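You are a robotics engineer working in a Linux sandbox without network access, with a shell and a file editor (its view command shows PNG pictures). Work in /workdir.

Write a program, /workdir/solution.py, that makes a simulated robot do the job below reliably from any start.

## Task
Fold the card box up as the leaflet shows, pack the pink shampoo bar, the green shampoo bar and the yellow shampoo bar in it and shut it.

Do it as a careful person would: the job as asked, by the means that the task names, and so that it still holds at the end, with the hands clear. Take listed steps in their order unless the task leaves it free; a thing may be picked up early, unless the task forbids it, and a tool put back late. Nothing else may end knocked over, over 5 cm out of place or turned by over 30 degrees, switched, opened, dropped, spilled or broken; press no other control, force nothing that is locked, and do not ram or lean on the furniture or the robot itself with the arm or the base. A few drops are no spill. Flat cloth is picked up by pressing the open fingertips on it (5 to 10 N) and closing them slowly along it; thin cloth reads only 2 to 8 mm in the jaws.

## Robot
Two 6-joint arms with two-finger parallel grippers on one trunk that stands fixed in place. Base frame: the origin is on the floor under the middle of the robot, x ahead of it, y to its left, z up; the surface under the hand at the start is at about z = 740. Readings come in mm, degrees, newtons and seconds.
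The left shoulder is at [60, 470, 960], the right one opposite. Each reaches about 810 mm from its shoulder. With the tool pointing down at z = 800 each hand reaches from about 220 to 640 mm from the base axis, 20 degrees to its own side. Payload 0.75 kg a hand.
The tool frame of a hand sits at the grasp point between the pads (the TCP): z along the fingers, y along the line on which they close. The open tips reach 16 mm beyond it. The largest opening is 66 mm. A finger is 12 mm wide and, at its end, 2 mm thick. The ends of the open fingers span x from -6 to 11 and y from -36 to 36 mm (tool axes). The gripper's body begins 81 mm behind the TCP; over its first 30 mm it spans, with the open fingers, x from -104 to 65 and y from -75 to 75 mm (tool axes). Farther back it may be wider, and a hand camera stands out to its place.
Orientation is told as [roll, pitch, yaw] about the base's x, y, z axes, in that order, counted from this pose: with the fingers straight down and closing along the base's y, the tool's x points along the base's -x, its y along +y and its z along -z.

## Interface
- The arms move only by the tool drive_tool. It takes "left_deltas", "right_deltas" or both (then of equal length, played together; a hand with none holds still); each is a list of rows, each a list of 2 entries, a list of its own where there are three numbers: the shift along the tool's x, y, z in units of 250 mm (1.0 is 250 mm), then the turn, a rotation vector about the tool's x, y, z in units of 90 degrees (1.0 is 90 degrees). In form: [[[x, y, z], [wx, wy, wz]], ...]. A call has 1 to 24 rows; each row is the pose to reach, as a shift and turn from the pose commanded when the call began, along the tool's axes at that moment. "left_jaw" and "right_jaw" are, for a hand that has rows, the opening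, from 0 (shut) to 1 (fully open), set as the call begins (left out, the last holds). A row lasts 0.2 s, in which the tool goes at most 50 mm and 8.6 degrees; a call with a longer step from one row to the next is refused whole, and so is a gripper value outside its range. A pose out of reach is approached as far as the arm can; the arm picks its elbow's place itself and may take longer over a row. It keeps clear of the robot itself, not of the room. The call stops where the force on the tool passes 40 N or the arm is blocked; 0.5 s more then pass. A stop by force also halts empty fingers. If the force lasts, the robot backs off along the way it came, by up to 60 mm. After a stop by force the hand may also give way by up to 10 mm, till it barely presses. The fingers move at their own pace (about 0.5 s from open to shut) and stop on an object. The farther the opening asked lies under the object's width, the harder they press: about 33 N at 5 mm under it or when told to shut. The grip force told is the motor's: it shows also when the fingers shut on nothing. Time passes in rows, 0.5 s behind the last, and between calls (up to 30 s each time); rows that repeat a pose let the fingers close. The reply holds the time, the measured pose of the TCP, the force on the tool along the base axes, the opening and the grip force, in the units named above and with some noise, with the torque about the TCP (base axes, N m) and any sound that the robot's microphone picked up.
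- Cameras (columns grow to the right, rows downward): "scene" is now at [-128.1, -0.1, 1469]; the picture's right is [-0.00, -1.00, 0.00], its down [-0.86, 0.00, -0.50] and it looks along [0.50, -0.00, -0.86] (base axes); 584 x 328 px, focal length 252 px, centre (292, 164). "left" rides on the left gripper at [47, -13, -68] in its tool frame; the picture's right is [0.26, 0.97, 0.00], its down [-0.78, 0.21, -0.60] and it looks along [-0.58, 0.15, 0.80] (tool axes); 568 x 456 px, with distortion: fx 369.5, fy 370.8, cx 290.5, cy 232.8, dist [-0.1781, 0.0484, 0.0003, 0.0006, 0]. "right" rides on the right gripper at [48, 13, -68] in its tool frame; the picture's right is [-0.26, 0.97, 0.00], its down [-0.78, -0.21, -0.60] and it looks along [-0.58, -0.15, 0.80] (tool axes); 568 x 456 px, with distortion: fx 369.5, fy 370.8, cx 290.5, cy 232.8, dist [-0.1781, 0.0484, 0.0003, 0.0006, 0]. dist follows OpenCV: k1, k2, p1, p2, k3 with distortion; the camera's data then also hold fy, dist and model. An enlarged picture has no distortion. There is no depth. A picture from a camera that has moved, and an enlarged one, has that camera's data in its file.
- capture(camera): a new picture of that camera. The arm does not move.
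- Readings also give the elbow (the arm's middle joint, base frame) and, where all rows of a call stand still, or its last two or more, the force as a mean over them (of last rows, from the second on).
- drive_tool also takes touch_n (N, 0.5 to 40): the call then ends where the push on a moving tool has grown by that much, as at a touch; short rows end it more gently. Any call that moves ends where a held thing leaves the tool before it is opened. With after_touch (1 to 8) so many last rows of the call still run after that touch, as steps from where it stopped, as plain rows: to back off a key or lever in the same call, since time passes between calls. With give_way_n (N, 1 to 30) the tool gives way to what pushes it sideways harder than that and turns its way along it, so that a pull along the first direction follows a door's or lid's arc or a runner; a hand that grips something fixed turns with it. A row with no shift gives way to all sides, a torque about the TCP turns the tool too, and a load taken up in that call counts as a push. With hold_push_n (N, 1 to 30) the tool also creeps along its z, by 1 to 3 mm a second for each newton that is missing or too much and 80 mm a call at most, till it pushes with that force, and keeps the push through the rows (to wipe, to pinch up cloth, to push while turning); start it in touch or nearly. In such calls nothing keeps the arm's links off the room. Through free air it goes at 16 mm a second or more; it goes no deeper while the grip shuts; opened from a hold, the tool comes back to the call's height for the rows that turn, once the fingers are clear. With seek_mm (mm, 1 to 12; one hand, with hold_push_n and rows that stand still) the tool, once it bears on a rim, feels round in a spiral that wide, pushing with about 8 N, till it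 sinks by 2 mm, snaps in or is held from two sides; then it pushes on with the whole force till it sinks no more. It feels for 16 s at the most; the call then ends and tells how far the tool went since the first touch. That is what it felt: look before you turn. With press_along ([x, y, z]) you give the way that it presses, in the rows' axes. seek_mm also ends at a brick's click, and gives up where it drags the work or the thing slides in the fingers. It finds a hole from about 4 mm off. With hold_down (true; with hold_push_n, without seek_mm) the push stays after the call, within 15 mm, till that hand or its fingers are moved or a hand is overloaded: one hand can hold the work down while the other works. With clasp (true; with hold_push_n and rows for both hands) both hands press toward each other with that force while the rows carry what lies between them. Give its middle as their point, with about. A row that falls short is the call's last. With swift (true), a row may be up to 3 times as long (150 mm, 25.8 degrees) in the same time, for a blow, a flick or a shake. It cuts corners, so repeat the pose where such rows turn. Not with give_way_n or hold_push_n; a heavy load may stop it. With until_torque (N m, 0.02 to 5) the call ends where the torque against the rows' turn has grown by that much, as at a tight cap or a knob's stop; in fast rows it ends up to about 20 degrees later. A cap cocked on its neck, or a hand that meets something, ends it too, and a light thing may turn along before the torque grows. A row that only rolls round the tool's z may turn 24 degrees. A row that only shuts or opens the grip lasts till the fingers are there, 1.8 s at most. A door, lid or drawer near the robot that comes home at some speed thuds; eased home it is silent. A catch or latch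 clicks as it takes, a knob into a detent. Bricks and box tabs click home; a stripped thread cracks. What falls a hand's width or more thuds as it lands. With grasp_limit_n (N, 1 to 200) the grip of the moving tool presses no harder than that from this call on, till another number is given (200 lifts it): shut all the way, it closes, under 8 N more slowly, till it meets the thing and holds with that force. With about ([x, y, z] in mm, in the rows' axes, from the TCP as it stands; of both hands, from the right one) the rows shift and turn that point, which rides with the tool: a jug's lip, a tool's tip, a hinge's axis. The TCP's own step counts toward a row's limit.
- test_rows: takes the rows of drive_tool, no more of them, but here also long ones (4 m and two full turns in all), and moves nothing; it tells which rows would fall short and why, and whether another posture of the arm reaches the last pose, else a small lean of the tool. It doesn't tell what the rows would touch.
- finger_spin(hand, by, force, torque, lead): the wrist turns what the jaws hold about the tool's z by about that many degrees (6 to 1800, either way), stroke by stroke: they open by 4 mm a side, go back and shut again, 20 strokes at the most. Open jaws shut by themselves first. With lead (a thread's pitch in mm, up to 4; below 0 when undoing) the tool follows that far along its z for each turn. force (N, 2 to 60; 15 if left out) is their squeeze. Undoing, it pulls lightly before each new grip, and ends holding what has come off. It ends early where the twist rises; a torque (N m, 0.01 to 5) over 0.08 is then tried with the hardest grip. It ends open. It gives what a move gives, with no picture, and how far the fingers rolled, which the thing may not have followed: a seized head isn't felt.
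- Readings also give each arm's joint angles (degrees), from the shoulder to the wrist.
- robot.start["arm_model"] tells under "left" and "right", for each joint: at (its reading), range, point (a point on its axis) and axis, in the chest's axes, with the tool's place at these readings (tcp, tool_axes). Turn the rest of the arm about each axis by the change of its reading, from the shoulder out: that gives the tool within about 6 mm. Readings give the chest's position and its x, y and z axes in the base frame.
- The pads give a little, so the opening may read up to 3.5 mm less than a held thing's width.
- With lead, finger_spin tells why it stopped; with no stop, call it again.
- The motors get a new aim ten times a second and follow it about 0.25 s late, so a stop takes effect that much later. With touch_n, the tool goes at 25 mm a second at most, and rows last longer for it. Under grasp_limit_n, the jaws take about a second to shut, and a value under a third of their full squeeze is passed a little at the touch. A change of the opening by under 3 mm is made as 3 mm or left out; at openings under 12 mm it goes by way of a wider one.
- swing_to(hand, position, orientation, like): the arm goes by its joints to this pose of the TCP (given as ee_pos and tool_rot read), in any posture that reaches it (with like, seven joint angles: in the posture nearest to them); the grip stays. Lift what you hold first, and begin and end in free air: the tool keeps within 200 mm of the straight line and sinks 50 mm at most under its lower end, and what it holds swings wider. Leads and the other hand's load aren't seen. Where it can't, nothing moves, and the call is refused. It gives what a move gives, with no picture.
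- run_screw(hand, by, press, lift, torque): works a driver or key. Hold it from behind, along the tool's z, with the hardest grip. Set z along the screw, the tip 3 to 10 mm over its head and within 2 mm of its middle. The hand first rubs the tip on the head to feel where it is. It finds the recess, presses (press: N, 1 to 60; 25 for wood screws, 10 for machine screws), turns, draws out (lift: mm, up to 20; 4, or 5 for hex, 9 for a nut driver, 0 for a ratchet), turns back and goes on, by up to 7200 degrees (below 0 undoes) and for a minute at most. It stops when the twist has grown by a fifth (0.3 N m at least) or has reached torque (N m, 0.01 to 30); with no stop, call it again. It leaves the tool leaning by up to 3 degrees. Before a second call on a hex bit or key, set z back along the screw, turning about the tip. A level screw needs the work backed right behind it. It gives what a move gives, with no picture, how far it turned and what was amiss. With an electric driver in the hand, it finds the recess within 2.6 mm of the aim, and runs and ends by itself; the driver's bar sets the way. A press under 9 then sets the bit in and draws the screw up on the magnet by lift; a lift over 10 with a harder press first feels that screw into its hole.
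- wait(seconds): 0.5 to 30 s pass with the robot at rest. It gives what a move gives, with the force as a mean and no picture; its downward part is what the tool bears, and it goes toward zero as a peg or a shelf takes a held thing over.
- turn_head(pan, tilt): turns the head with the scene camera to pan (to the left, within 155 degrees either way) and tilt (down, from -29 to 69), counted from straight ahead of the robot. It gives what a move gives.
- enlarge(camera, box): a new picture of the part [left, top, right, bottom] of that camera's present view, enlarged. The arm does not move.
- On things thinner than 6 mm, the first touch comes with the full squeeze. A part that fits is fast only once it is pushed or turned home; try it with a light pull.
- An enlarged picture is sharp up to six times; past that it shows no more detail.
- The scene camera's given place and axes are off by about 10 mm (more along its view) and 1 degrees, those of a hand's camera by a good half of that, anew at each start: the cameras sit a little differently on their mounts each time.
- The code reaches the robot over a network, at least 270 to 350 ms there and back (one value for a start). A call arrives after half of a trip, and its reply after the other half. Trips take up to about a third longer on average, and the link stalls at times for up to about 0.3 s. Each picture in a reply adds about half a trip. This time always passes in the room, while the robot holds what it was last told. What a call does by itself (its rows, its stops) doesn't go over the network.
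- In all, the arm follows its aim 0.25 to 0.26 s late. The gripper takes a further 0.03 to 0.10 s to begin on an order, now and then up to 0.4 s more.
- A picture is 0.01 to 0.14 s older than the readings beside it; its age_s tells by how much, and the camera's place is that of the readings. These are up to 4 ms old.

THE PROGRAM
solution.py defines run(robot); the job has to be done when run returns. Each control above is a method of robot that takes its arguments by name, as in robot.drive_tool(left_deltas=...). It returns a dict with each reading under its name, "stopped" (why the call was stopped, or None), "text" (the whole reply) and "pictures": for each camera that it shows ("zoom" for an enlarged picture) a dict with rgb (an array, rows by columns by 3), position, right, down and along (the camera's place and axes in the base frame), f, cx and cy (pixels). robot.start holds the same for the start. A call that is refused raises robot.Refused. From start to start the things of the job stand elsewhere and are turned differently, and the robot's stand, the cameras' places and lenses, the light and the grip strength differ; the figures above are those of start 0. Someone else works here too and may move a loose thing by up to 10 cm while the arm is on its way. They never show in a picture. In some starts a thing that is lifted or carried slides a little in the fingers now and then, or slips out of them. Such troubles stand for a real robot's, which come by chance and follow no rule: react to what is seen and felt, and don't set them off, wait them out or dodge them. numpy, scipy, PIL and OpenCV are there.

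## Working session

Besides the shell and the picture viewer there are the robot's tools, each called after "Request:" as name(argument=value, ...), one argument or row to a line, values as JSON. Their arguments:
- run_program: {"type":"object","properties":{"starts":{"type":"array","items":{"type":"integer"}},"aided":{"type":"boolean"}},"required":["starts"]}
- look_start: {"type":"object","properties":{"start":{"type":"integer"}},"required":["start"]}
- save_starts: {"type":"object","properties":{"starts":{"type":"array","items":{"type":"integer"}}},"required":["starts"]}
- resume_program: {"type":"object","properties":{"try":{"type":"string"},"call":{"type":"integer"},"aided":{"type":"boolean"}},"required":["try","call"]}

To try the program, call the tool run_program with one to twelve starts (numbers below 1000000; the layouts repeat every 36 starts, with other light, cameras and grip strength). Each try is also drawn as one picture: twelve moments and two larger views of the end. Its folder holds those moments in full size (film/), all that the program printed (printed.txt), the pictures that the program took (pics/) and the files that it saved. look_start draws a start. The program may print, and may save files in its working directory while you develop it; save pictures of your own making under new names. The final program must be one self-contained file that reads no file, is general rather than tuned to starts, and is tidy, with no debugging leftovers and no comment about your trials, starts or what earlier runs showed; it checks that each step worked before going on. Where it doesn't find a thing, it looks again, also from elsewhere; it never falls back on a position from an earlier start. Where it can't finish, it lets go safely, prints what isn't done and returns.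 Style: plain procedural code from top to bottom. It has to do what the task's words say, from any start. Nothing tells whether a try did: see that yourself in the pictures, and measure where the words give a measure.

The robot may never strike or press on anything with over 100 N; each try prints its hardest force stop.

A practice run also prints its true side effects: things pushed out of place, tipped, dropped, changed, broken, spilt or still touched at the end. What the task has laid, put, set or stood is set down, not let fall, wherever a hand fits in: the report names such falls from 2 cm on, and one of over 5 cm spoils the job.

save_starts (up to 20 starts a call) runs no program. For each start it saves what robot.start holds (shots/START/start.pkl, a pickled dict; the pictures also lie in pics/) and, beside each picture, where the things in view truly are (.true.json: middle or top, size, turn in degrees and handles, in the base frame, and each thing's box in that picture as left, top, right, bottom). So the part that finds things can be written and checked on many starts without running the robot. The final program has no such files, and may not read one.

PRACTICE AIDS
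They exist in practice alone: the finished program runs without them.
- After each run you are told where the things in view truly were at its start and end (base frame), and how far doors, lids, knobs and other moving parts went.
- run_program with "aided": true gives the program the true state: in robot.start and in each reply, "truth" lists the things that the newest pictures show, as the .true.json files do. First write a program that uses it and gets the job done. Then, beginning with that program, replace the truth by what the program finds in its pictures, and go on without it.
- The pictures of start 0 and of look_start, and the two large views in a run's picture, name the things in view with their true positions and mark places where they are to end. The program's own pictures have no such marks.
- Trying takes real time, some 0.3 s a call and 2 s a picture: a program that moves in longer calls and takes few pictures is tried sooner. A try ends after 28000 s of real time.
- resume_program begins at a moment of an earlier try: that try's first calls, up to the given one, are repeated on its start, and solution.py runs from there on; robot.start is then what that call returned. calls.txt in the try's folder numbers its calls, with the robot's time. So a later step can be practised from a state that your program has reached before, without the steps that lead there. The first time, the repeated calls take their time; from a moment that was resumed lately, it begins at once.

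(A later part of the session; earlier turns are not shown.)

```bash
cd /workdir && cat src/4_fold.py
```

```text
# ---------------------------------------------------------------- working at a crease

def crease_at(hand, u, v, outward, facing=None):
    """A hand's way of working at a crease.  Its fingers close across the crease; the outer one is on
    the side of the panel that folds.  facing, if given, is the way that the tool's x should point."""
    crease = SimpleNamespace(hand=hand, origin=on_box(u, v, 0), out=along_box(*outward), side=1)
    x = tilted(crease, 0)[:, 0]
    wanted = along_box(*facing) if facing else SHOULDER[hand] - crease.origin
    if x @ wanted < 0:
        crease.side = -1
    return crease


def tilted(crease, tilt):
    """The tool's axes, tilted so that the fingers point outward."""
    return axes(crease.out * sin(tilt) - UP * cos(tilt), crease.side * crease.out)


def inner_tip(crease, x, z, tilt, opening):
    """The pose with the inner fingertip at x outward from the crease and z over the table."""
    return tips_at(crease.origin + crease.out * x + UP * z, tilted(crease, tilt), -crease.side, opening)


def outer_tip(crease, x, z, tilt, opening):
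    return tips_at(crease.origin + crease.out * x + UP * z, tilted(crease, tilt), crease.side, opening)


def tip_place(crease, which):
    """Where the inner (-1) or outer (1) fingertip is: outward from the crease, and over the table."""
    d = fingertip(crease.hand, which * crease.side) - crease.origin
    return vec(d @ crease.out, d[2])


def force(crease, outward, up):
    return crease.out * outward + UP * up


def turned(angle, x, z=0):
    """A point (x outward, z up) of a panel after the panel has turned about its crease."""
    return vec(x * cos(angle) - z * sin(angle), x * sin(angle) + z * cos(angle))


HINGE = vec(0, CARD / 2)


# ---------------------------------------------------------------- moving the box over the table

job = SimpleNamespace(near=0., far=0., obstacles=np.zeros((0, 3)), slots={}, holding=None)
WHOLE, BUILT = (-145, 145, -172, 290, 0), (-104, 104, -80, 290, 0)


def intrusion(p, yaw, room):
    """How deep the board, the bars or the far end of the free table reach into the room that a step
    needs: rectangles (u, u, v, v, height under which things do no harm)."""
    depth = max(0, corners(p, yaw)[:, 0].max() - job.far)
    u, v, z = ((job.obstacles - p) @ rot(UP * yaw)).T
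    for u0, u1, v0, v1, height in room:
        depth += np.min([u - u0, u1 - u, v - v0, v1 - v], axis=0)[z > height].max(initial=0)
    return depth


def carried(goal, p, yaw):
    """A pose at the box, were the box moved to another place."""
    R = rot(UP * (yaw - box.yaw))
    return p + R @ (goal[0] - box.p), R @ goal[1]


def choose_place(wish, poses, room, yaws):
    """The place nearest to a wish where the hands reach these poses and there is room, and its cost."""
    def cost(place):
        p, yaw = place
        stays = 25 * (p is box.p)
        return np.linalg.norm(p[:2] - wish) + 3 * abs(wrap(yaw - 180)) + 20 * intrusion(p, yaw, room) - stays

    def works(place):
        moved = [(hand, *carried(goal, *place)) for hand, goal in poses]
        tips = [p + TIP * R[:, 2] for _, p, R in moved]
        return (all(tip[0] > job.near or tip[2] > TABLE + 15 for tip in tips)
                and all(comfortable(*goal) for goal in moved))

    places = [(vec(x, y, TABLE), yaw) for x in range(250, 490, 10) for y in range(-330, 0, 10) for yaw in yaws]
    costs = sorted((cost(place), k) for k, place in enumerate(places + [(box.p, box.yaw)]))
    for value, k in costs:
        place = places[k] if k < len(places) else (box.p, box.yaw)
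        if works(place):
            return value, place
    return np.inf, None


def lean_on(hand, point, toward, lean, push, facing=None):
    """Hold the card down with the shut fingers, which point down and along the box direction toward."""
    crease = crease_at(hand, *point, toward, facing)
    travel(hand, inner_tip(crease, 0, 75, lean, 0), jaw=0, grasp_limit_n=200)
    go(hand, inner_tip(crease, 0, 11, lean, 0))
    press(hand, inner_tip(crease, 0, CARD, lean, 0), push)


def drag(p):
    """Slide the flat blank under a light press."""
    outward = (box.p - SHOULDER['right']) @ rot(UP * box.yaw)
    lean_on('right', (0, 20), unit(outward * (1, 1, 0))[:2], 20, 7)
    at, R = arms['right'].aim
    go('right', (at + 1.05 * (p - box.p), R), push=5 * unit(p - box.p) - 7 * UP, step=15, hold=1)
    rise('right', 90)
    box.p = p


def carry(p, yaw):
    """Take a raised side by its faces and slide the box to a place.  A half turn goes in two parts,
    with the lid passing on the robot's side."""
    turn = wrap(yaw - box.yaw - 80) + 80
    if turn > 110:
        carry((box.p + p) / 2, box.yaw + turn / 2)
        return carry(p, yaw)
    places = []
    for share in np.linspace(0, 1, 11)[1:]:
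        at, facing = box.p + (p - box.p) * share, box.yaw + turn * share
        places.append((at - vec(max(0, corners(at, facing)[:, 0].max() - job.far), 0, 0), facing))
    ways = []
    for s, facing, v in itertools.product((1, -1), (1, -1), (30, -20)):
        angle = box.angle['side', s]
        crease = crease_at('right', 96.5 * s, v, (s, 0), (0, facing))
        hover, hold = (inner_tip(crease, *HINGE + turned(angle, r), angle - 90, 0) for r in (85, 24))
        path = [carried((hold[0] + 2 * UP, hold[1]), *place) for place in places]
        if angle > 60 and all(comfortable('right', *goal) for goal in [hold] + path):
            rolls = [inverse('right', *goal)[5] for goal in [hold] + path]
            if np.abs(rolls).max() < 170 and np.abs(np.diff(rolls)).max() < 90:
                ways.append((np.abs(rolls).mean() - v, hover, hold, path))
    if not ways:
        raise Trouble('there is no way to move the box')
    _, hover, hold, path = min(ways, key=lambda way: way[0])
    travel('right', hover, jaw=36, grasp_limit_n=200)
    go('right', hold)
    grip('right', 0, 4)
    if not 1 < width('right') < 6:
        raise Trouble('the side was missed')
    drive('right', path + [carried(hold, *places[-1])], step=20, turn=5, hold=1)
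    box.p, box.yaw = places[-1]
    grip('right', 30, 2)
    rise('right', 70)


def bring(wish, poses, room):
    """Put the box where the next step can be done, unless it is there already."""
    _, place = choose_place(wish, poses, room, range(160, 211, 10))
    if not place:
        raise Trouble('there is no place for the next step')
    if place[0] is not box.p:
        park('right')
        look_from_head()
        carry(*place)


# ---------------------------------------------------------------- folding a panel up with one hand
#
# The inner fingertip holds the card down beside the crease.  The outer pad is shut against the
# panel's edge, and the hand tilts about the inner tip, which lifts the edge by friction.  The card
# springs part of the way back, so it takes a few strokes; the last one shuts the fingers on the
# upright panel and bends it far enough over to stay square.

def depth_on_pad(length, inset, angle, tilt):
    return length * sin(angle - tilt) - inset * sin(tilt) - CARD / 2 * cos(tilt)


def span(length, inset, angle, tilt):
    """The opening between an inner tip inset from the crease and the edge of a panel at this angle."""
    return (turned(angle - tilt, length, -CARD / 2)[0] + inset * cos(tilt) - CARD / 2 * sin(tilt)
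            - .105 * max(0, depth_on_pad(length, inset, angle, tilt)))


def feel_level(crease, inset):
    """Stand the inner tip on the card and the outer one on the table.  Returns height and tilt."""
    hand, push = crease.hand, force(crease, 0, -19)
    go(hand, inner_tip(crease, -inset, 9, 2, OPEN))
    press(hand, inner_tip(crease, -inset, CARD, 2, OPEN), 19)
    card = tip_place(crease, -1)[1]
    go(hand, outer_tip(crease, OPEN - inset, card - 2.5, -4.5, OPEN), push=push, hold=1, turn=2.5)
    table = tip_place(crease, 1)[1]
    tilt = level = np.degrees((table - card) / OPEN) + .35
    for _ in range(3):
        go(hand, inner_tip(crease, -inset, card, tilt, OPEN), push=push, hold=1, turn=1.5)
        inner, outer = tip_place(crease, -1)[1], tip_place(crease, 1)[1]
        if -.1 < outer - table < .9 and inner - card < .3:
            break
        tilt += level - np.degrees((outer - inner) / OPEN)
    return card, tilt


def stroke(crease, length, angle, top, curl):
    """One stroke on a panel that stands at this angle."""
    hand = crease.hand
    if angle < 6:
        inset = 56 - length
        travel(hand, inner_tip(crease, -inset, 70, 2, OPEN), jaw=OPEN, grasp_limit_n=200)
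        z, level = feel_level(crease, inset)
        angle, top = 0, min(top, 29)
    else:
        inset, level = min(31, 62 - turned(angle, length, -CARD / 2)[0]), 1
        opening = min(OPEN, span(length, inset, angle, level) + 8)
        travel(hand, inner_tip(crease, -inset, 70, level, opening), jaw=opening, grasp_limit_n=200)
        go(hand, inner_tip(crease, -inset, 9, level, opening))
        press(hand, inner_tip(crease, -inset, CARD, level, opening), 19)
        z = tip_place(crease, -1)[1]
    go(hand, inner_tip(crease, -inset, z, level, span(length, inset, angle, level)), jaw=0, grasp_limit_n=9,
       push=force(crease, -1.5, -19), hold=6, still=True)
    inset = width(hand) - span(length, 0, angle, level)
    crease.origin = crease.origin + crease.out * (tip_place(crease, -1)[0] + inset)
    depth = max(1, depth_on_pad(length, inset, angle, level))

    def lifted(tilt):
        return np.degrees(np.arcsin(min(1, (depth + inset * sin(tilt) + CARD / 2 * cos(tilt)) / length)))

    def opening_at(tilt):
        return span(length, inset, tilt + min(62, lifted(tilt)), tilt) - tilt / 20

    drive(hand, [inner_tip(crease, -inset, z, tilt, opening_at(tilt)) for tilt in np.linspace(level, top, 15)[1:]],
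          jaw=opening_at(top) - 7, push=force(crease, -3, -19), hold=1)
    opening = width(hand)
    if curl and angle > 35 and (lifted(top) > 55 or opening < opening_at(top) - 6):
        while opening > curl + 1 and width(hand) < opening + 4:
            opening = max(curl, opening - 6)
            go(hand, inner_tip(crease, -inset, z, top, opening + 1), jaw=opening - 2, grasp_limit_n=22,
               push=force(crease, -5, -17), hold=1, still=True)
    call('wait', seconds=3)
    first = min(OPEN, width(hand) + 4)
    for opening in np.linspace(first, OPEN, int((OPEN - first + 11.5) / 12) + 1):
        go(hand, inner_tip(crease, -inset, z, top, opening), jaw=opening, push=force(crease, 0, -9), still=True)
    drive(hand, [inner_tip(crease, -inset, 30, top, OPEN), inner_tip(crease, 8 - inset, 70, 0, OPEN)])


def stroke_poses(u, v, outward, length):
    """The poses of a stroke that ask most of the right arm."""
    crease = crease_at('right', u, v, outward)
    return [('right', goal) for goal in (inner_tip(crease, length - 56, CARD, -4, OPEN),
                                         outer_tip(crease, length + 10, 0, 0, 0),
                                         inner_tip(crease, -31, CARD, 42, 30))]


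def fold_up(name, u, v, outward, length, target, top, curl):
    """Stroke a panel until it stands at the target angle."""
    unsure = sweep(name, -2, 104)
    for _ in range(9):
        look_from_hand('right', (u + 15 * outward[0], v + 15 * outward[1], 10),
                       tilted(crease_at('right', u, v, outward), 0), unsure)
        angle = box.angle[name]
        if angle >= target:
            return
        stroke(crease_at('right', u, v, outward), length, angle, top, curl)
        unsure = sweep(name, max(-2, angle - 16), min(112, angle + 70))
    raise Trouble(f'the panel stays at {angle:.0f} degrees')


def raise_side(s):
    fold_up(('side', s), 96.5 * s, 0, (s, 0), 45, 85.5, 42, 5)


def raise_sides():
    """Raise one side where the blank lies; with that as a handle, turn the blank square for the other."""
    if max(box.angle['side', s] for s in (1, -1)) < 60:
        plans = []
        for s in (1, -1):
            cost, place = choose_place((340, -200), stroke_poses(96.5 * s, 0, (s, 0), 45), [WHOLE], [box.yaw])
            plans.append((cost + 50 * (along_box(s, 0)[0] < 0) - 3 * box.angle['side', s], s, place))
        _, s, place = min(plans, key=lambda plan: plan[0])
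        if not place:
            raise Trouble('there is no place to begin')
        if place[0] is not box.p:
            drag(place[0])
            park('right')
            look_from_head()
        raise_side(s)
    for s in sorted((1, -1), key=lambda s: -box.angle['side', s]):
        if box.angle['side', s] < 85.5:
            bring((375, -215), stroke_poses(96.5 * s, 0, (s, 0), 45), [WHOLE])
            raise_side(s)


# ---------------------------------------------------------------- the four ears

EARS = [('back ear', -1), ('front ear', -1), ('back ear', 1), ('front ear', 1)]
EAR_GOAL = {'back ear': 90, 'front ear': 88.5}


def ear_pose(ear, angle, height, flip):
    """The pose that pinches an ear by its faces, from above, when it stands at this angle."""
    s, end = ear[1], 1 if ear[0] == 'back ear' else -1
    up = along_box(s * cos(89), 0, sin(89))
    out = along_box(0, end) * cos(angle) + along_box(-s * sin(89), 0, cos(89)) * sin(angle)
    return tips_at(on_box(96.5 * s, 68.2 * end, CARD / 2) + up * height + out * 38, axes(-up, np.cross(-up, flip * out)))


def turn_ear(ear, farthest):
    """Pinch an ear, turn it well past square, and let it go where it is to stand."""
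    def room(flip):
        poses = [ear_pose(ear, angle, 37, flip) for angle in np.linspace(-10, 168, 16)]
        least = min(leeway('right', *goal) for goal in poses)
        smooth = least > 0 and np.abs(np.diff([inverse('right', *goal) for goal in poses], axis=0)).max() < 40
        return min(12, least) + flip / 10 if smooth else -99

    flip, start, goal = max((1, -1), key=room), box.angle[ear], EAR_GOAL[ear[0]]
    travel('right', ear_pose(ear, start, 78, flip), jaw=30, grasp_limit_n=200)
    go('right', ear_pose(ear, start, 37, flip))
    grip('right', 0, 4)
    if width('right') > 1:
        for a, b, rest in ((start, farthest, 15), (farthest, goal, 0)):
            arc = np.linspace(a, b, int(abs(b - a) / 7) + 2)[1:]
            drive('right', [ear_pose(ear, angle, 37, flip) for angle in arc], turn=8, hold=rest)
        box.angle[ear] = goal
    grip('right', 20, 2)
    rise('right', 50)


def fold_ears():
    """The left hand holds the blank down while the right one turns the ears in."""
    holder = inner_tip(crease_at('left', -10, -155, (0, 1)), 0, CARD, 32, 0)
    poses = [('right', ear_pose(ear, angle, 37, 1)) for ear in EARS for angle in (0, 80, 160)]
    bring((372, -215), poses + [('left', holder)], [WHOLE, (-45, 25, -205, -150, 12)])
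    park('right')
    look_from_head(*[sweep(ear, -16, 100) for ear in EARS])
    lean_on('left', (-10, -155), (0, 1), 32, 14, (1, 0))
    farthest = {ear: 161 if ear[0] == 'back ear' else 156 for ear in EARS}
    for _ in range(4):
        amiss = [ear for ear in EARS if abs(box.angle[ear] - EAR_GOAL[ear[0]]) > 3.5]
        if not amiss:
            rise('left', 80)
            return park('left')
        for ear in amiss:
            short = EAR_GOAL[ear[0]] - box.angle[ear]
            if 0 < short < 20:
                farthest[ear] = min(170, farthest[ear] + 1.7 * short)
            turn_ear(ear, farthest[ear] if short > 0 else 70 + 2 * short)
        park('right')
        look_from_head(*[sweep(ear, -16, 104) for ear in amiss])
    raise Trouble('the ears do not stand square')
```

```bash
cd /workdir && cat src/5_front.py src/6_pack.py
```

```text
# ---------------------------------------------------------------- the front wall and its roll-over

def hook_angle():
    return box.angle['top'] + box.angle['inner']


def hook_shapes(low, high):
    """The ways in which the two close creases at the top of the front wall may share a bend."""
    return [dict(top=bend * share, inner=bend * (1 - share))
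            for bend in np.arange(low, high + 1., 3) for share in (.2, .9)]


def scoop(crease, angle, radius, tilt, opening, push):
    """The outer fingertip under a panel at this angle, pushing it on."""
    return (*outer_tip(crease, *HINGE + turned(angle, radius, -CARD / 2), tilt, opening),
            force(crease, *turned(angle, 0, push)))


def bend_hook():
    """Bend the inner wall up against the front wall, so that it will fold inward later."""
    def left_crease():
        return crease_at('left', 25, -118, (0, -1), (1, 0))

    poses = [('left', outer_tip(left_crease(), x, z, -42, 26)) for x, z in ((60, 4), (-10, 45))]
    bring((372, -215), stroke_poses(0, -120, (0, -1), 45) + poses, [WHOLE, (-30, 70, -190, -150, 0),
                                                                   (-50, 100, -240, -150, 12)])
    for _ in range(5):
        look_from_hand('right', (0, -130, 5), tilted(crease_at('right', 0, -120, (0, -1)), 0), hook_shapes(0, 90))
        if hook_angle() > 9:
            break
        stroke(crease_at('right', 0, -120, (0, -1)), 45, 0, 30, 0)
    else:
        raise Trouble('the inner wall does not lift')
    if hook_angle() < 55:
        lean_on('right', (-15, -94), (0, -1), 38, 15)
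        look_from_hand('left', (25, -150, 10), tilted(left_crease(), -42))
        crease = left_crease()
        travel('left', outer_tip(crease, 60, 70, -42, 26), jaw=26, grasp_limit_n=200)
        drive('left', [outer_tip(crease, x, 4, -42, 26) for x in (60, 36)])
        drive('left', [scoop(crease, angle, 36, -42, 26, 6) for angle in np.linspace(12, 128, 13)], hold=16)
        drive('left', [outer_tip(crease, x, z, -42, 26) for x, z in ((-10, 45), (20, 55), (60, 70))])
        park('left')
        rise('right', 70)
        park('right')
        look_from_head(hook_shapes(0, 100))
    if hook_angle() < 55:
        raise Trouble('the inner wall does not stay bent')


def hook_pinch(crease, wall, hook, radius=24):
    """The pose that pinches the bent inner wall, which points this way, with the front wall at an angle."""
    return inner_tip(crease, *HINGE + turned(wall, 45.1) + turned(hook, radius), hook - 90, 0)


def stand_front_wall(crease):
    """Get a fingertip under the front wall and push it upright.  Returns the push that this takes."""
    wall, hook = box.angle['front'], hook_angle()
    if wall < 11:
        travel('left', hook_pinch(crease, wall, wall + hook, 85), jaw=34, grasp_limit_n=200)
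        go('left', hook_pinch(crease, wall, wall + hook))
        grip('left', 0, 4)
        drive('left', [hook_pinch(crease, a, hook + 30 * a / 45) for a in np.linspace(0, 45, 8)[1:]],
              push=4 * UP, hold=15)
        go('left', hook_pinch(crease, 20, hook + 15))
        grip('left', OPEN)
        wall = 13
    else:
        travel('left', outer_tip(crease, 62, 90, -20, OPEN), jaw=OPEN, grasp_limit_n=200)
    x, z = np.maximum(HINGE + turned(wall - 12, 36), 5)
    drive('left', [outer_tip(crease, 62, z + 20, -20, OPEN), outer_tip(crease, 54, z, -38, OPEN),
                   outer_tip(crease, x, z, -38, OPEN)])
    drive('left', [scoop(crease, a, 33, -38, OPEN, 6) for a in np.linspace(wall + 5, 90, 10)], hold=1)
    push = 6
    for _ in range(3):
        short = tip_place(crease, 1)[0] - CARD / 2
        if short < 1:
            break
        push = min(14, push + max(1.5, .8 * short))
        go('left', outer_tip(crease, 1.5, 34.5, -38, OPEN), push=force(crease, -push, 0), still=True, hold=1)
    return push


def roll_over(crease, push):
    """With the outer tip against the upright wall, fold the inner wall down with the inner tip and
    squeeze the two together, rocking the hand until the tabs are in their slots."""
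    go('left', outer_tip(crease, 1.5, 34, -50, OPEN), push=force(crease, -push, 0))
    go('left', outer_tip(crease, 1.5, 34, -50, 48), push=force(crease, -push, 0), jaw=48, hold=1)
    for bend, z, inward, down in ((80, 32, .8 * push, 2), (95, 31, .6 * push, 4), (110, 29, 3, 7)):
        flat = 6.8 * (bend > 90)
        gap = vec(1.5, z) - (-flat, 46.6) - turned(90 + bend, 37 - flat, -CARD / 2)
        opening = np.hypot(*gap)
        go('left', outer_tip(crease, 1.5, z, heading(gap), opening), push=force(crease, -inward, -down),
           jaw=opening, hold=1, turn=4)
    go('left', outer_tip(crease, 1.5, 26, -2, opening), push=force(crease, -2, -12), hold=1, turn=4)
    closing = ((24, 0, 35), (21, 2, 31), (18, 3, 27), (16, 4, 23), (14, 5, 20))
    drive('left', [outer_tip(crease, 1.5, *step) for step in closing], jaw=0, grasp_limit_n=7, push=-12 * UP, hold=4)
    z = tip_place(crease, 1)[1]
    go('left', outer_tip(crease, 1.5, z, 5, 18), jaw=0, grasp_limit_n=200, push=-6 * UP, hold=3)
    for _ in range(4):
        opening = max(10, width('left') - 5)
        go('left', outer_tip(crease, 1.5, z, -9, opening), turn=3, hold=1)
        go('left', outer_tip(crease, 1.5, z, 6, opening), turn=3, hold=1, push=-4 * UP)
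        if width('left') < 11:
            break
    for x, opening in ((6, 22), (15, 50)):
        go('left', outer_tip(crease, x, 18, 6, opening), jaw=opening, hold=1)
    go('left', outer_tip(crease, 15, 80, -10, 50))


def look_at_front():
    loose = [dict(front=wall, top=top, inner=inner) for wall in range(0, 85, 4)
             for top, inner in ((65, 3), (80, 10), (85, 35), (85, 65))]
    look_from_head(loose + [dict(front=89, top=85, inner=95)])
    return box.angle['front'] > 83 and hook_angle() > 165


def roll_front():
    """The right hand holds the base while the left one stands the front wall up and rolls it over."""
    def left_crease():
        return crease_at('left', 15, -71.5, (0, -1), (1, 0))

    park('right')
    if look_at_front():
        return
    poses = [('left', outer_tip(left_crease(), *step)) for step in ((1.5, 14, 6, 12), (54, 5, -38, OPEN))]
    poses.append(('right', inner_tip(crease_at('right', -15, 40, (0, -1)), 0, CARD, 30, 0)))
    bring((350, -95), poses, [(-102, 102, -128, 290, 0), (-102, 102, -140, 0, 12), (-15, 45, -138, 0, 0),
                              (-20, 50, -182, 0, 12)])
    look_from_hand('right', (-15, 0, 10), tilted(crease_at('right', -15, 40, (0, -1)), 30))
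    lean_on('right', (-15, 40), (0, -1), 30, 16)
    look_from_hand('left', (15, -100, 20), tilted(left_crease(), -20))
    crease = left_crease()
    roll_over(crease, stand_front_wall(crease))
    park('left')
    rise('right', 90)
    park('right')
    if not look_at_front():
        raise Trouble('the tabs are not in their slots')


# ---------------------------------------------------------------- wings, flap and back wall

def fold_lid_edges():
    """With the lid still flat on the table, fold its wings square and start the flap."""
    for s in (-1, 1):
        if box.angle['wing', s] < 87:
            bring((385, -130), stroke_poses(92.3 * s, 196, (s, 0), 35.7), [BUILT])
            fold_up(('wing', s), 92.3 * s, 196, (s, 0), 35.7, 87, 36, 4)
    bring((385, -130), stroke_poses(0, 249.6, (0, 1), 36.7), [BUILT])
    fold_up('flap', 0, 249.6, (0, 1), 36.7, 37, 30, 0)


def front_crease():
    return crease_at('left', 0, -68, (0, -1), (1, 0))


def lid_crease():
    return crease_at('right', 0, 71.5, (0, 1))


def pin_front():
    """Hold the box down by the top of its front wall, with the left hand leaning out of the lid's way."""
    look_from_hand('left', (0, -50, 30), tilted(front_crease(), -40))
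    crease = front_crease()
    travel('left', outer_tip(crease, 0, 110, -46, 9), jaw=9, grasp_limit_n=200)
    aim = 0
    for _ in range(3):
        go('left', outer_tip(crease, aim, 55, -46, 9))
        press('left', outer_tip(crease, aim, 48, -46, 9), 12)
        x, z = tip_place(crease, 1)
        if abs(x) < 2 and z > 42:
            break
        aim -= np.clip(x, -5, 5)
    crease.origin = crease.origin + crease.out * aim
    return crease


def unpin_front(crease):
    drive('left', [outer_tip(crease, 8, 56, -40, 0), outer_tip(crease, 80, 95, -40, 0)])


def flap_pinch(crease, back, flap, radius=22):
    """The pose that pinches the flap, which points this way, with back wall and lid raised together."""
    return inner_tip(crease, *HINGE + turned(back, 178) + turned(flap, radius), flap - 90, 0)


def behind_lid(crease, back, lid, push=2, radius=108, opening=OPEN, tilt=-42):
    """The outer fingertip on the outside of the lid, pushing it shut."""
    at = HINGE + turned(back, 45.1) + turned(back + lid, radius, -CARD / 2)
    return (*outer_tip(crease, *at, tilt, opening), force(crease, *turned(back + lid, 0, push)))


def look_at_lid():
    look_from_head([dict(back=back, lid=lid) for back in range(0, 72, 3) for lid in (0, 6, 12)],
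                   sweep('lid', -4, 30), sweep('flap', 20, 100))


def raise_back_wall():
    """Bend the flap, lift the lid by it and push the back wall upright.  It springs half way back,
    which leaves the box open for packing."""
    poses = [('right', flap_pinch(lid_crease(), 0, 40)), ('right', behind_lid(lid_crease(), 90, 80, 0, 80, 0, -46)[:2]),
             ('right', flap_pinch(lid_crease(), 70, 130)), ('left', outer_tip(front_crease(), 0, 48, -29, 9))]
    poses += [('left', bar_pose(u, lean)) for u, lean in zip(SLOTS, (14, 26, 32))]
    if box.angle['back'] < 15:
        bring((max(330, job.near + 70), -60), poses, [BUILT, (-40, 40, -100, 0, 12)])
    look_from_hand('right', (0, 235, 10), tilted(lid_crease(), -30))
    crease, flap = lid_crease(), box.angle['flap']
    pin = pin_front()
    travel('right', flap_pinch(crease, 0, flap, 80), jaw=34, grasp_limit_n=200)
    go('right', flap_pinch(crease, 0, flap))
    grip('right', 0, 4)
    if width('right') < 1:
        raise Trouble('the flap was missed')
    drive('right', [flap_pinch(crease, 0, a) for a in np.linspace(flap, 104, 8)[1:]], hold=8)
    drive('right', [flap_pinch(crease, 0, 80)] + [flap_pinch(crease, a, 60 + a) for a in np.linspace(0, 70, 9)], hold=10)
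    drive('right', [flap_pinch(crease, 55, 112), flap_pinch(crease, 36, 93)])
    grip('right', OPEN)
    drive('right', [outer_tip(crease, *step, OPEN) for step in ((205, 150, -10), (195, 90, -42), (165, 60, -42))]
          + [behind_lid(crease, 28, 0, 0)])
    drive('right', [behind_lid(crease, a, 10) for a in range(30, 91, 10)] + [behind_lid(crease, 90, 15)], hold=10)
    drive('right', [behind_lid(crease, a, 5) for a in range(80, 29, -10)] + [outer_tip(crease, 200, 90, -42, OPEN)])
    go('right', outer_tip(crease, 230, 190, -20, OPEN))
    unpin_front(pin)
    for hand in HANDS:
        park(hand)
    look_at_lid()
    if box.angle['back'] < 30:
        raise Trouble('the back wall did not rise')


# ---------------------------------------------------------------- the shampoo bars

COLOURS = ('pink', 'green', 'yellow')
HUES = {'pink': (.4, -.3), 'green': (-.31, .17), 'yellow': (.08, .62),
        'board': (-.17, -.12), 'label': (-.06, -.15), 'table': (0, 0), 'card': (.09, .1)}
BAR = np.array([(x, y, z) for x, y in [(25, 23), (23, 25), (-23, 25), (-25, 23), (-25, -23), (-23, -25),
                                      (23, -25), (25, -23)] for z in (1, 21)], float)
SLOTS = (56, 0, -56)


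def hue_mask(picture, *names):
    distances = [np.linalg.norm(picture['hue'] - hue, axis=2) for hue in HUES.values()]
    nearest = np.isin(np.argmin(distances, axis=0), [list(HUES).index(name) for name in names])
    return np.uint8(nearest & (picture['layers'][..., 2] > 0))


def on_level(picture, camera, pixels, z):
    """The points at height z that these pixels show."""
    rays = rays_of(picture, pixels) @ camera[1].T
    return camera[0] + rays * (z - camera[0][2]) / np.minimum(rays[..., 2:], -.01)


def in_box(p):
    u, v, _ = (p - box.p) @ rot(UP * box.yaw)
    return abs(u) < 92 and abs(v) < 68


def floor_under(p):
    board = np.linalg.norm(job.obstacles[:, :2] - p[:2], axis=1) < 10
    return TABLE + (CARD if in_box(p) else 8 * board.any())


def find_bar(picture, camera, colour):
    """The foot and turn of a bar, from a block fitted to the outline of its colour; or None."""
    mask = cv2.morphologyEx(hue_mask(picture, colour), cv2.MORPH_OPEN, np.ones((3, 3)))
    pixels = np.argwhere(mask)[:, ::-1].astype(float)
    if len(pixels) < 60:
        return None
    points = on_level(picture, camera, pixels, TABLE + 22)
    cells = np.int32((points[:, :2] + (0, 800)) / 4).clip(0, 399)
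    plan = np.zeros((400, 400), np.uint8)
    plan[cells[:, 0], cells[:, 1]] = 1
    count, groups = cv2.connectedComponents(cv2.dilate(plan, np.ones((7, 7))))
    ways = np.array([(cos(a), sin(a)) for a in range(0, 360, 10)]).T
    best = None
    for k in range(1, count):
        own = groups[cells[:, 0], cells[:, 1]] == k
        size = np.ptp(points[own, :2], axis=0)
        if size.min() < 35 or size.max() > 110 or not 150 < points[own, 0].mean() < 760:
            continue
        middle = points[own].mean(0)
        z, extent = floor_under(middle), (pixels[own] @ ways).max(0) + .5
        scale = np.linalg.norm(middle - camera[0]) / picture['f']

        def misfit(x):
            block = project(picture, camera, (x[0], x[1], z) + BAR @ rot(UP * x[2]).T)
            return ((block @ ways).max(0) - extent) * scale

        for yaw in (0, 30, 60):
            fit = least_squares(misfit, (*middle[:2], yaw), loss='soft_l1', diff_step=1e-4)
            error = np.abs(fit.fun).mean()
            if error < 4.5 and (best is None or error < best.error):
                best = SimpleNamespace(p=vec(*fit.x[:2], z), yaw=fit.x[2], error=error)
    return best


def table_picture():
    return scene_picture(np.array([(440, -200, TABLE), (440, 330, TABLE)]), 230)


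def survey():
    """Find the bars and their board, and note how far the table is known to be free."""
    picture = table_picture()
    bars = [find_bar(picture, rig.scene_pose, colour) for colour in COLOURS]
    bars = [bar for bar in bars if bar]
    if not bars:
        raise Trouble('no shampoo bar is in sight')
    y, x = np.mgrid[-200:201:4, -200:201:4]
    points = np.dstack([x, y, 0 * x]) + (*np.mean([bar.p[:2] for bar in bars], axis=0), TABLE + 8)
    mask = sample(hue_mask(picture, 'board', 'label', *COLOURS), project(picture, rig.scene_pose, points))[..., 0]
    mask = cv2.morphologyEx(cv2.morphologyEx(mask, cv2.MORPH_CLOSE, np.ones((3, 3))), cv2.MORPH_OPEN, np.ones((5, 5)))
    _, groups = cv2.connectedComponents(mask)
    under = [groups.flat[np.linalg.norm(points - bar.p, axis=2).argmin()] for bar in bars]
    board = points[np.isin(groups, under) & (mask > 0) & (np.hypot(x, y) < 185)]
    tops = [bar.p + BAR[1::2] @ rot(UP * bar.yaw).T + 8 * UP for bar in bars]
    job.obstacles = np.vstack([board[::3], *tops])


def grasp_axes(toward, lean):
    """The tool's axes, leaning about the line on which it closes, with the camera on the low side."""
    return axes(toward * sin(lean) - UP * cos(lean), np.cross(UP, toward))


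def bar_pose(u, lean, height=0):
    return tips_at(on_box(u, 0, CARD + 7 + height), grasp_axes(along_box(-1, 0), lean))


def plan_grasp(bar, u):
    """The least lean at which the left hand reaches both a bar and its place, and the grasp."""
    ways = []
    for lean, k in itertools.product(range(0, 34 if u < 30 else 22, 4), range(4)):
        toward = rot(UP * (bar.yaw + 90 * k)) @ (1, 0, 0)
        grasp = tips_at(bar.p + 7 * UP, grasp_axes(toward, lean))
        room = min(4, leeway('left', *grasp), leeway('left', *bar_pose(u, lean)))
        if not in_box(bar.p) or abs(toward @ along_box(1, 0)) > .7:
            ways.append((20 * room - lean + 10 * toward @ unit(bar.p - SHOULDER['left']), lean, grasp))
    return max(ways, key=lambda way: way[0])[1:]


def locate_bar(colour):
    """Find a bar from the head, looking again with the head turned if need be."""
    for hand in HANDS:
        park(hand)
    bar = find_bar(table_picture(), rig.scene_pose, colour)
    for target in (on_box(0, 0, 0), vec(350, 150, TABLE), vec(480, 200, TABLE), vec(380, 350, TABLE)):
        if bar:
            break
        bar = bar_from_hand(colour, target, DOWN, 300)
    if not bar:
        raise Trouble(f'the {colour} bar is not in sight')
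    return bar


def bar_from_hand(colour, target, R, distance):
    travel('left', view_of('left', target, R, distance), jaw=OPEN, hold=1)
    picture = hand_picture('left')
    return find_bar(picture, hand_camera(picture, arms['left'].offset, arms['left'].mount), colour)


def move_bar(colour, bar, u):
    """Carry a bar low over the table, lift it over the wall and set it down in the box."""
    bar = bar_from_hand(colour, bar.p, plan_grasp(bar, u)[1][1], 230)
    if not bar:
        return
    lean, (p, R) = plan_grasp(bar, u)
    travel('left', (p + 70 * UP, R), jaw=OPEN, grasp_limit_n=15)
    go('left', (p, R), hold=1)
    grip('left', 0, 6)
    try:
        if 44 < width('left') < 54:
            job.holding = (p, R)
            over, R_over = bar_pose(u, lean, 54)
            if in_box(bar.p):
                go('left', (p + 30 * UP, R))
            else:
                go('left', (p + 32 * UP, R))
                before = over + along_box(0, -125)
                if (p - before) @ along_box(0, -1) > 0:
                    travel('left', (vec(*before[:2], p[2] + 32), R_over))
                go('left', (vec(*arms['left'].aim[0][:2], over[2]), arms['left'].aim[1]))
                travel('left', (over, R_over))
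            if width('left') > 40:
                go('left', bar_pose(u, lean, 28), hold=1)
                go('left', bar_pose(u, lean), push=-2 * UP, step=12, hold=1)
            job.holding = None
    finally:
        pass
    grip('left', 60)
    rise('left', 100)


def pack_bars():
    """Pack the bars in a row, each the farther from the robot the farther it lay."""
    if not job.slots:
        far = sorted(COLOURS, key=lambda colour: np.linalg.norm(locate_bar(colour).p - SHOULDER['left']))
        job.slots = dict(zip(far, SLOTS))
    for colour in COLOURS:
        u = job.slots[colour]
        for _ in range(5):
            bar = locate_bar(colour)
            look_from_head()
            offset = (bar.p - on_box(u, 0, 0)) @ rot(UP * box.yaw)
            if abs(offset[0]) < 9 and abs(offset[1]) < 25:
                break
            look_from_hand('left', (u, 0, 20), grasp_axes(along_box(-1, 0), 20))
            move_bar(colour, bar, u)
        else:
            raise Trouble(f'the {colour} bar is not in the box')
```

```bash
cd /workdir && cat src/7_run.py src/dev.py src/x1.py vt.py t11.py
```

```text
# ---------------------------------------------------------------- shutting the lid

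def lid_angle(crease):
    """The lid's angle, from the place of the fingertip that bears on it."""
    return heading(tip_place(crease, 1) - (0, 46.6)) % 360 - 90


def is_shut():
    ajar = [dict(back=back, lid=lid) for back in range(30, 90, 6) for lid in range(0, 85, 6)]
    look_from_head(ajar + [dict(back=88, lid=lid, flap=85) for lid in range(86, 100, 2)])
    return box.angle['back'] > 82 and box.angle['back'] + box.angle['lid'] > 175


def shut_lid():
    """The right hand brings the lid over.  The left one holds the front wall and, with its upper
    finger, turns the flap in behind it."""
    look_from_head()
    pin, crease, back = pin_front(), lid_crease(), box.angle['back']
    travel('right', outer_tip(crease, 230, 190, -20, OPEN), jaw=OPEN, grasp_limit_n=200)
    drive('right', [outer_tip(crease, 200, 90, -42, OPEN), behind_lid(crease, back - 10, 0, 0)])
    drive('right', [behind_lid(crease, a, 10) for a in np.linspace(back - 5, 90, 6)]
          + [behind_lid(crease, 90, lid, 2, radius) for lid, radius in ((20, 102), (30, 94), (40, 86))], hold=1)
    drive('right', [behind_lid(crease, 90, 40, 2, 84, opening, -46) for opening in (44, 22, 0)], jaw=0, hold=1)
    drive('right', [behind_lid(crease, 90, lid, 2, 80, 0, -46) for lid in (50, 57, 63)], hold=1)
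    holding = force(pin, -5, -12)
    drive('left', [outer_tip(pin, 0, 48, -tilt, 9) for tilt in (40, 34, 29)], push=holding)
    for lid, push in ((68, 3), (74, 4), (78, 5)):
        go('right', behind_lid(crease, 90, lid, push, 80, 0, -46))
    stalled = lid_angle(crease)
    for opening, tilt in ((13, 34), (17, 38), (22, 41)):
        go('left', outer_tip(pin, 0, 48, -tilt, opening), jaw=opening, push=holding, hold=1)
        if lid_angle(crease) > max(78, stalled + 3):
            break
    go('left', outer_tip(pin, 0, 48, -40, 0), jaw=0, push=-8 * UP)
    unpin_front(pin)
    park('left')
    drive('right', [behind_lid(crease, 90, 84, 5, 80, 0, -46), behind_lid(crease, 90, 90, 6, 80, 0, -46)], hold=15)
    for by in (10, 30, 80):
        rise('right', by)
    park('right')
    call('wait', seconds=5)
    if not is_shut():
        raise Trouble('the lid does not stay shut')


# ---------------------------------------------------------------- the job

def get_ready():
    for hand in HANDS:
        settle(hand)
        park(hand)
    calibrate()
    x = corners(box.p, box.yaw)[:, 0]
    job.near, job.far = x.min(), max(512, x.max() + 12)
    survey()


def let_go():
    """Open both hands and draw them back."""
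    for hand in HANDS:
        for _ in range(3):
            try:
                p, R = pose(hand)
                if p[2] < TABLE + 220:
                    go(hand, (p, R), jaw=min(OPEN, width(hand) + 14), hold=2)
                    drive(hand, [(p - 35 * R[:, 2], R), (p - 35 * R[:, 2] + 50 * UP, R)])
                settle(hand)
                park(hand)
                break
            except Trouble:
                restart(hand, read_pose(hand))


STEPS = [('find the box and the bars', get_ready), ('raise the sides', raise_sides), ('fold the ears in', fold_ears),
         ('bend the inner wall', bend_hook), ('roll the front wall over', roll_front),
         ('fold the wings and the flap', fold_lid_edges), ('raise the back wall', raise_back_wall),
         ('pack the bars', pack_bars), ('shut the lid', shut_lid)]


def run(robot):
    warnings.filterwarnings('ignore', 'Gimbal lock')
    rig.robot, rig.reading = robot, dict(robot.start)
    for k, (what, step) in enumerate(STEPS):
        for _ in range(3):
            try:
                step()
                break
            except Trouble as trouble:
                print(f'Trying to {what}: {trouble}.')
                let_go()
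        else:
            print('Not done: ' + ', '.join(what for what, _ in STEPS[k:]) + '.')
            return
    print('The box is folded, packed and shut.')


# ================= development only
import pickle, copy
np.set_printoptions(precision=1,suppress=True,linewidth=200)
D=SimpleNamespace(n=0,log=[],T={},fresh={},bars=[])
TN={'front':'front wall','top':'wall top','inner':'inner wall','back':'back wall','lid':'lid','flap':'lid flap'}
for _s,_n in ((1,'right'),(-1,'left')):
    TN.update({('side',_s):_n+' side',('wing',_s):_n+' lid wing',('front ear',_s):_n+' front ear',('back ear',_s):_n+' back ear'})
def _truth(r):
    if r.get('truth'):
        D.fresh={t['name'].replace('card box ',''):t for t in r['truth']}; D.T.update(D.fresh)
        D.bars=[t for t in r['truth'] if t['name']=='shampoo bar']
def _state(): return copy.deepcopy(dict(box=vars(box),arms={h:vars(a) for h,a in arms.items()},scene_pose=rig.scene_pose,job=vars(globals().get('job',SimpleNamespace())),clicks=rig.clicks))
_call=call
def call(control,**a):
    D.n+=1
    r=_call(control,**a); _truth(r)
    if r.get('stopped'): print('   STOP',D.n,r['stopped'][:90])
    for l in r['text'].splitlines():
        if 'heard' in l: print('   SOUND',l[:80])
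    if control in('capture','enlarge'):
        D.log.append(dict(kind='pic',n=D.n,cam=a['camera'] if control=='capture' else 'zoom',state=_state(),T=copy.deepcopy(D.T),fresh=list(D.fresh),bars=D.bars,reading={k:v for k,v in rig.reading.items() if k not in('pictures','text','truth','arm_model')}))
    return r
_drive=drive
def drive(hand,path,**k):
    _drive(hand,path,**k); a=arms[hand]
    D.log.append(dict(kind='move',n=D.n,hand=hand,sent=a.sent,aim=a.aim,q=a.q,way=a.way,read=read_joints(hand),offset=a.offset,push=path[-1][2] if len(path[-1])>2 else k.get('push',NO_PUSH),w=width(hand),f=rig.reading[hand+'_finger_force'],F=rig.reading[hand+'_contact_force'],t=rig.reading['t'],now={n:t.get('now') for n,t in D.fresh.items() if 'now' in t},box=D.T.get('card box')))
def tnow(n): return D.fresh.get(TN[n],{}).get('now',np.nan)
_run=run
def run(robot):
    _truth(robot.start)
    try: _run(robot)
    finally: pickle.dump(D.log,open('log.pkl','wb'))
def run(robot):
    warnings.simplefilter('ignore')
    rig.robot, rig.reading = robot, dict(robot.start)
    for hand in HANDS:
        settle(hand); park(hand)
    global fit_arms
    _f=fit_arms
    def fit_arms(s):
        e=_f(s); print(len(s),e.round()); return e
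    calibrate()
    b=D.T['card box']
    print(box.p-b['centre'],wrap(box.yaw-b['yaw']),rig.reading['t'])
    for h in HANDS: print(arms[h].offset,arms[h].mount)
"dev helpers: load the source parts into one namespace, load pictures, draw fits"
import json,pickle,glob,sys,time,os,re
import numpy as np
from PIL import Image
_src=''.join(open(f).read() for f in sorted(glob.glob('/workdir/src/[0-9]_*.py')))
exec(compile(_src,'src','exec'),globals())
warnings.simplefilter('ignore'); np.set_printoptions(precision=1,suppress=True,linewidth=200)
def load(f):
    p=json.load(open(f.replace('.png','.json'))); p={k:(np.array(v) if isinstance(v,list) else v) for k,v in p.items()}
    p['rgb']=np.array(Image.open(f).convert('RGB')); return p
def draw(p,fit=None,eye=None,angle=None,k=1):
    im=cv2.resize(p['rgb'],None,fx=k,fy=k,interpolation=cv2.INTER_CUBIC); im=np.uint8(np.clip(im*(190/np.percentile(im,97)),0,255))
    m=fit.marks if fit else visible_marks(p,eye,angle,MARKS.kind>=0)
    for i,q in enumerate(m.pixel):
        c=(0,0,255) if not fit else (0,255,0) if m.index[i] in fit.matched else (255,0,0) if m.index[i] in fit.shown else (0,120,255)
        cv2.circle(im,(int((q[0]+.5)*k*16-8),int((q[1]+.5)*k*16-8)),16,c,-1,cv2.LINE_AA,4)
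    return im
def sheet(ims,cols=3,out='/workdir/m.png',labels=None):
    h=max(i.shape[0] for i in ims); w=max(i.shape[1] for i in ims); W=np.zeros((h*((len(ims)+cols-1)//cols),w*cols,3),np.uint8)
    for k,i in enumerate(ims):
        i=np.ascontiguousarray(i)
        if labels: cv2.putText(i,str(labels[k]),(4,14),0,.5,(0,255,255),1,cv2.LINE_AA)
        W[h*(k//cols):h*(k//cols)+i.shape[0],w*(k%cols):w*(k%cols)+i.shape[1]]=i
    Image.fromarray(W).save(out)
TN={'front':'front wall','top':'wall top','inner':'inner wall','back':'back wall','lid':'lid','flap':'lid flap'}
for s,n in ((1,'right'),(-1,'left')):
    TN.update({('side',s):n+' side',('wing',s):n+' lid wing',('front ear',s):n+' front ear',('back ear',s):n+' back ear'})
import copy
def runlog(run):
    L=pickle.load(open(f'/workdir/runs/{run}/log.pkl','rb')); F=sorted((f for f in glob.glob(f'/workdir/runs/{run}/pics/*.png') if '/000_' not in f),key=lambda f:int(os.path.basename(f).split('_')[0]))
    P=[e for e in L if e['kind']=='pic']
    for e,f in zip(P[::-1],F[::-1]): e['file']=f; assert e['cam'] in f
    return L
def restore(st):
    vars(box).update(copy.deepcopy(st['box'])); rig.scene_pose=st['scene_pose']
    for h in HANDS: vars(arms[h]).update(copy.deepcopy(st['arms'][h]))
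def picof(run,e):
    global call
    rig.reading=e['reading']; p=load(e['file'])
    if e['cam'] in HANDS:
        call=lambda *a,**k:{'pictures':{e['cam']:p}}; return hand_picture(e['cam'])
    return prepare(p,[(rig.scene_pose,PLATE)])
from vt import *
for s in range(36):
    p=load(f'shots/{s}/pics/000_left.png'); T=json.load(open(f'shots/{s}/pics/000_left.true.json'))['things']; B=[t for t in T if t['name']=='shampoo bar']
    rig.reading=pickle.load(open(f'shots/{s}/start.pkl','rb')); call=lambda *a,**k:{'pictures':{'left':p}}; q=hand_picture('left'); o=[]
    job.obstacles=np.array([t['centre'] for t in B]); floor_under=lambda p:748
    for c in COLOURS:
        b=find_bar(q,camera_of(p),c)
        if b: t=min(B,key=lambda t:np.linalg.norm(b.p-t['centre'])); o.append('%s %2.0f %3.0f %.1f'%(c[0],np.linalg.norm((b.p-t['centre'])[:2]),(b.yaw-t['yaw']+45)%90-45,b.error))
    print('%2d'%s,len(B),' | '.join(o).ljust(48),end='' if s%3<2 else '\n')
```

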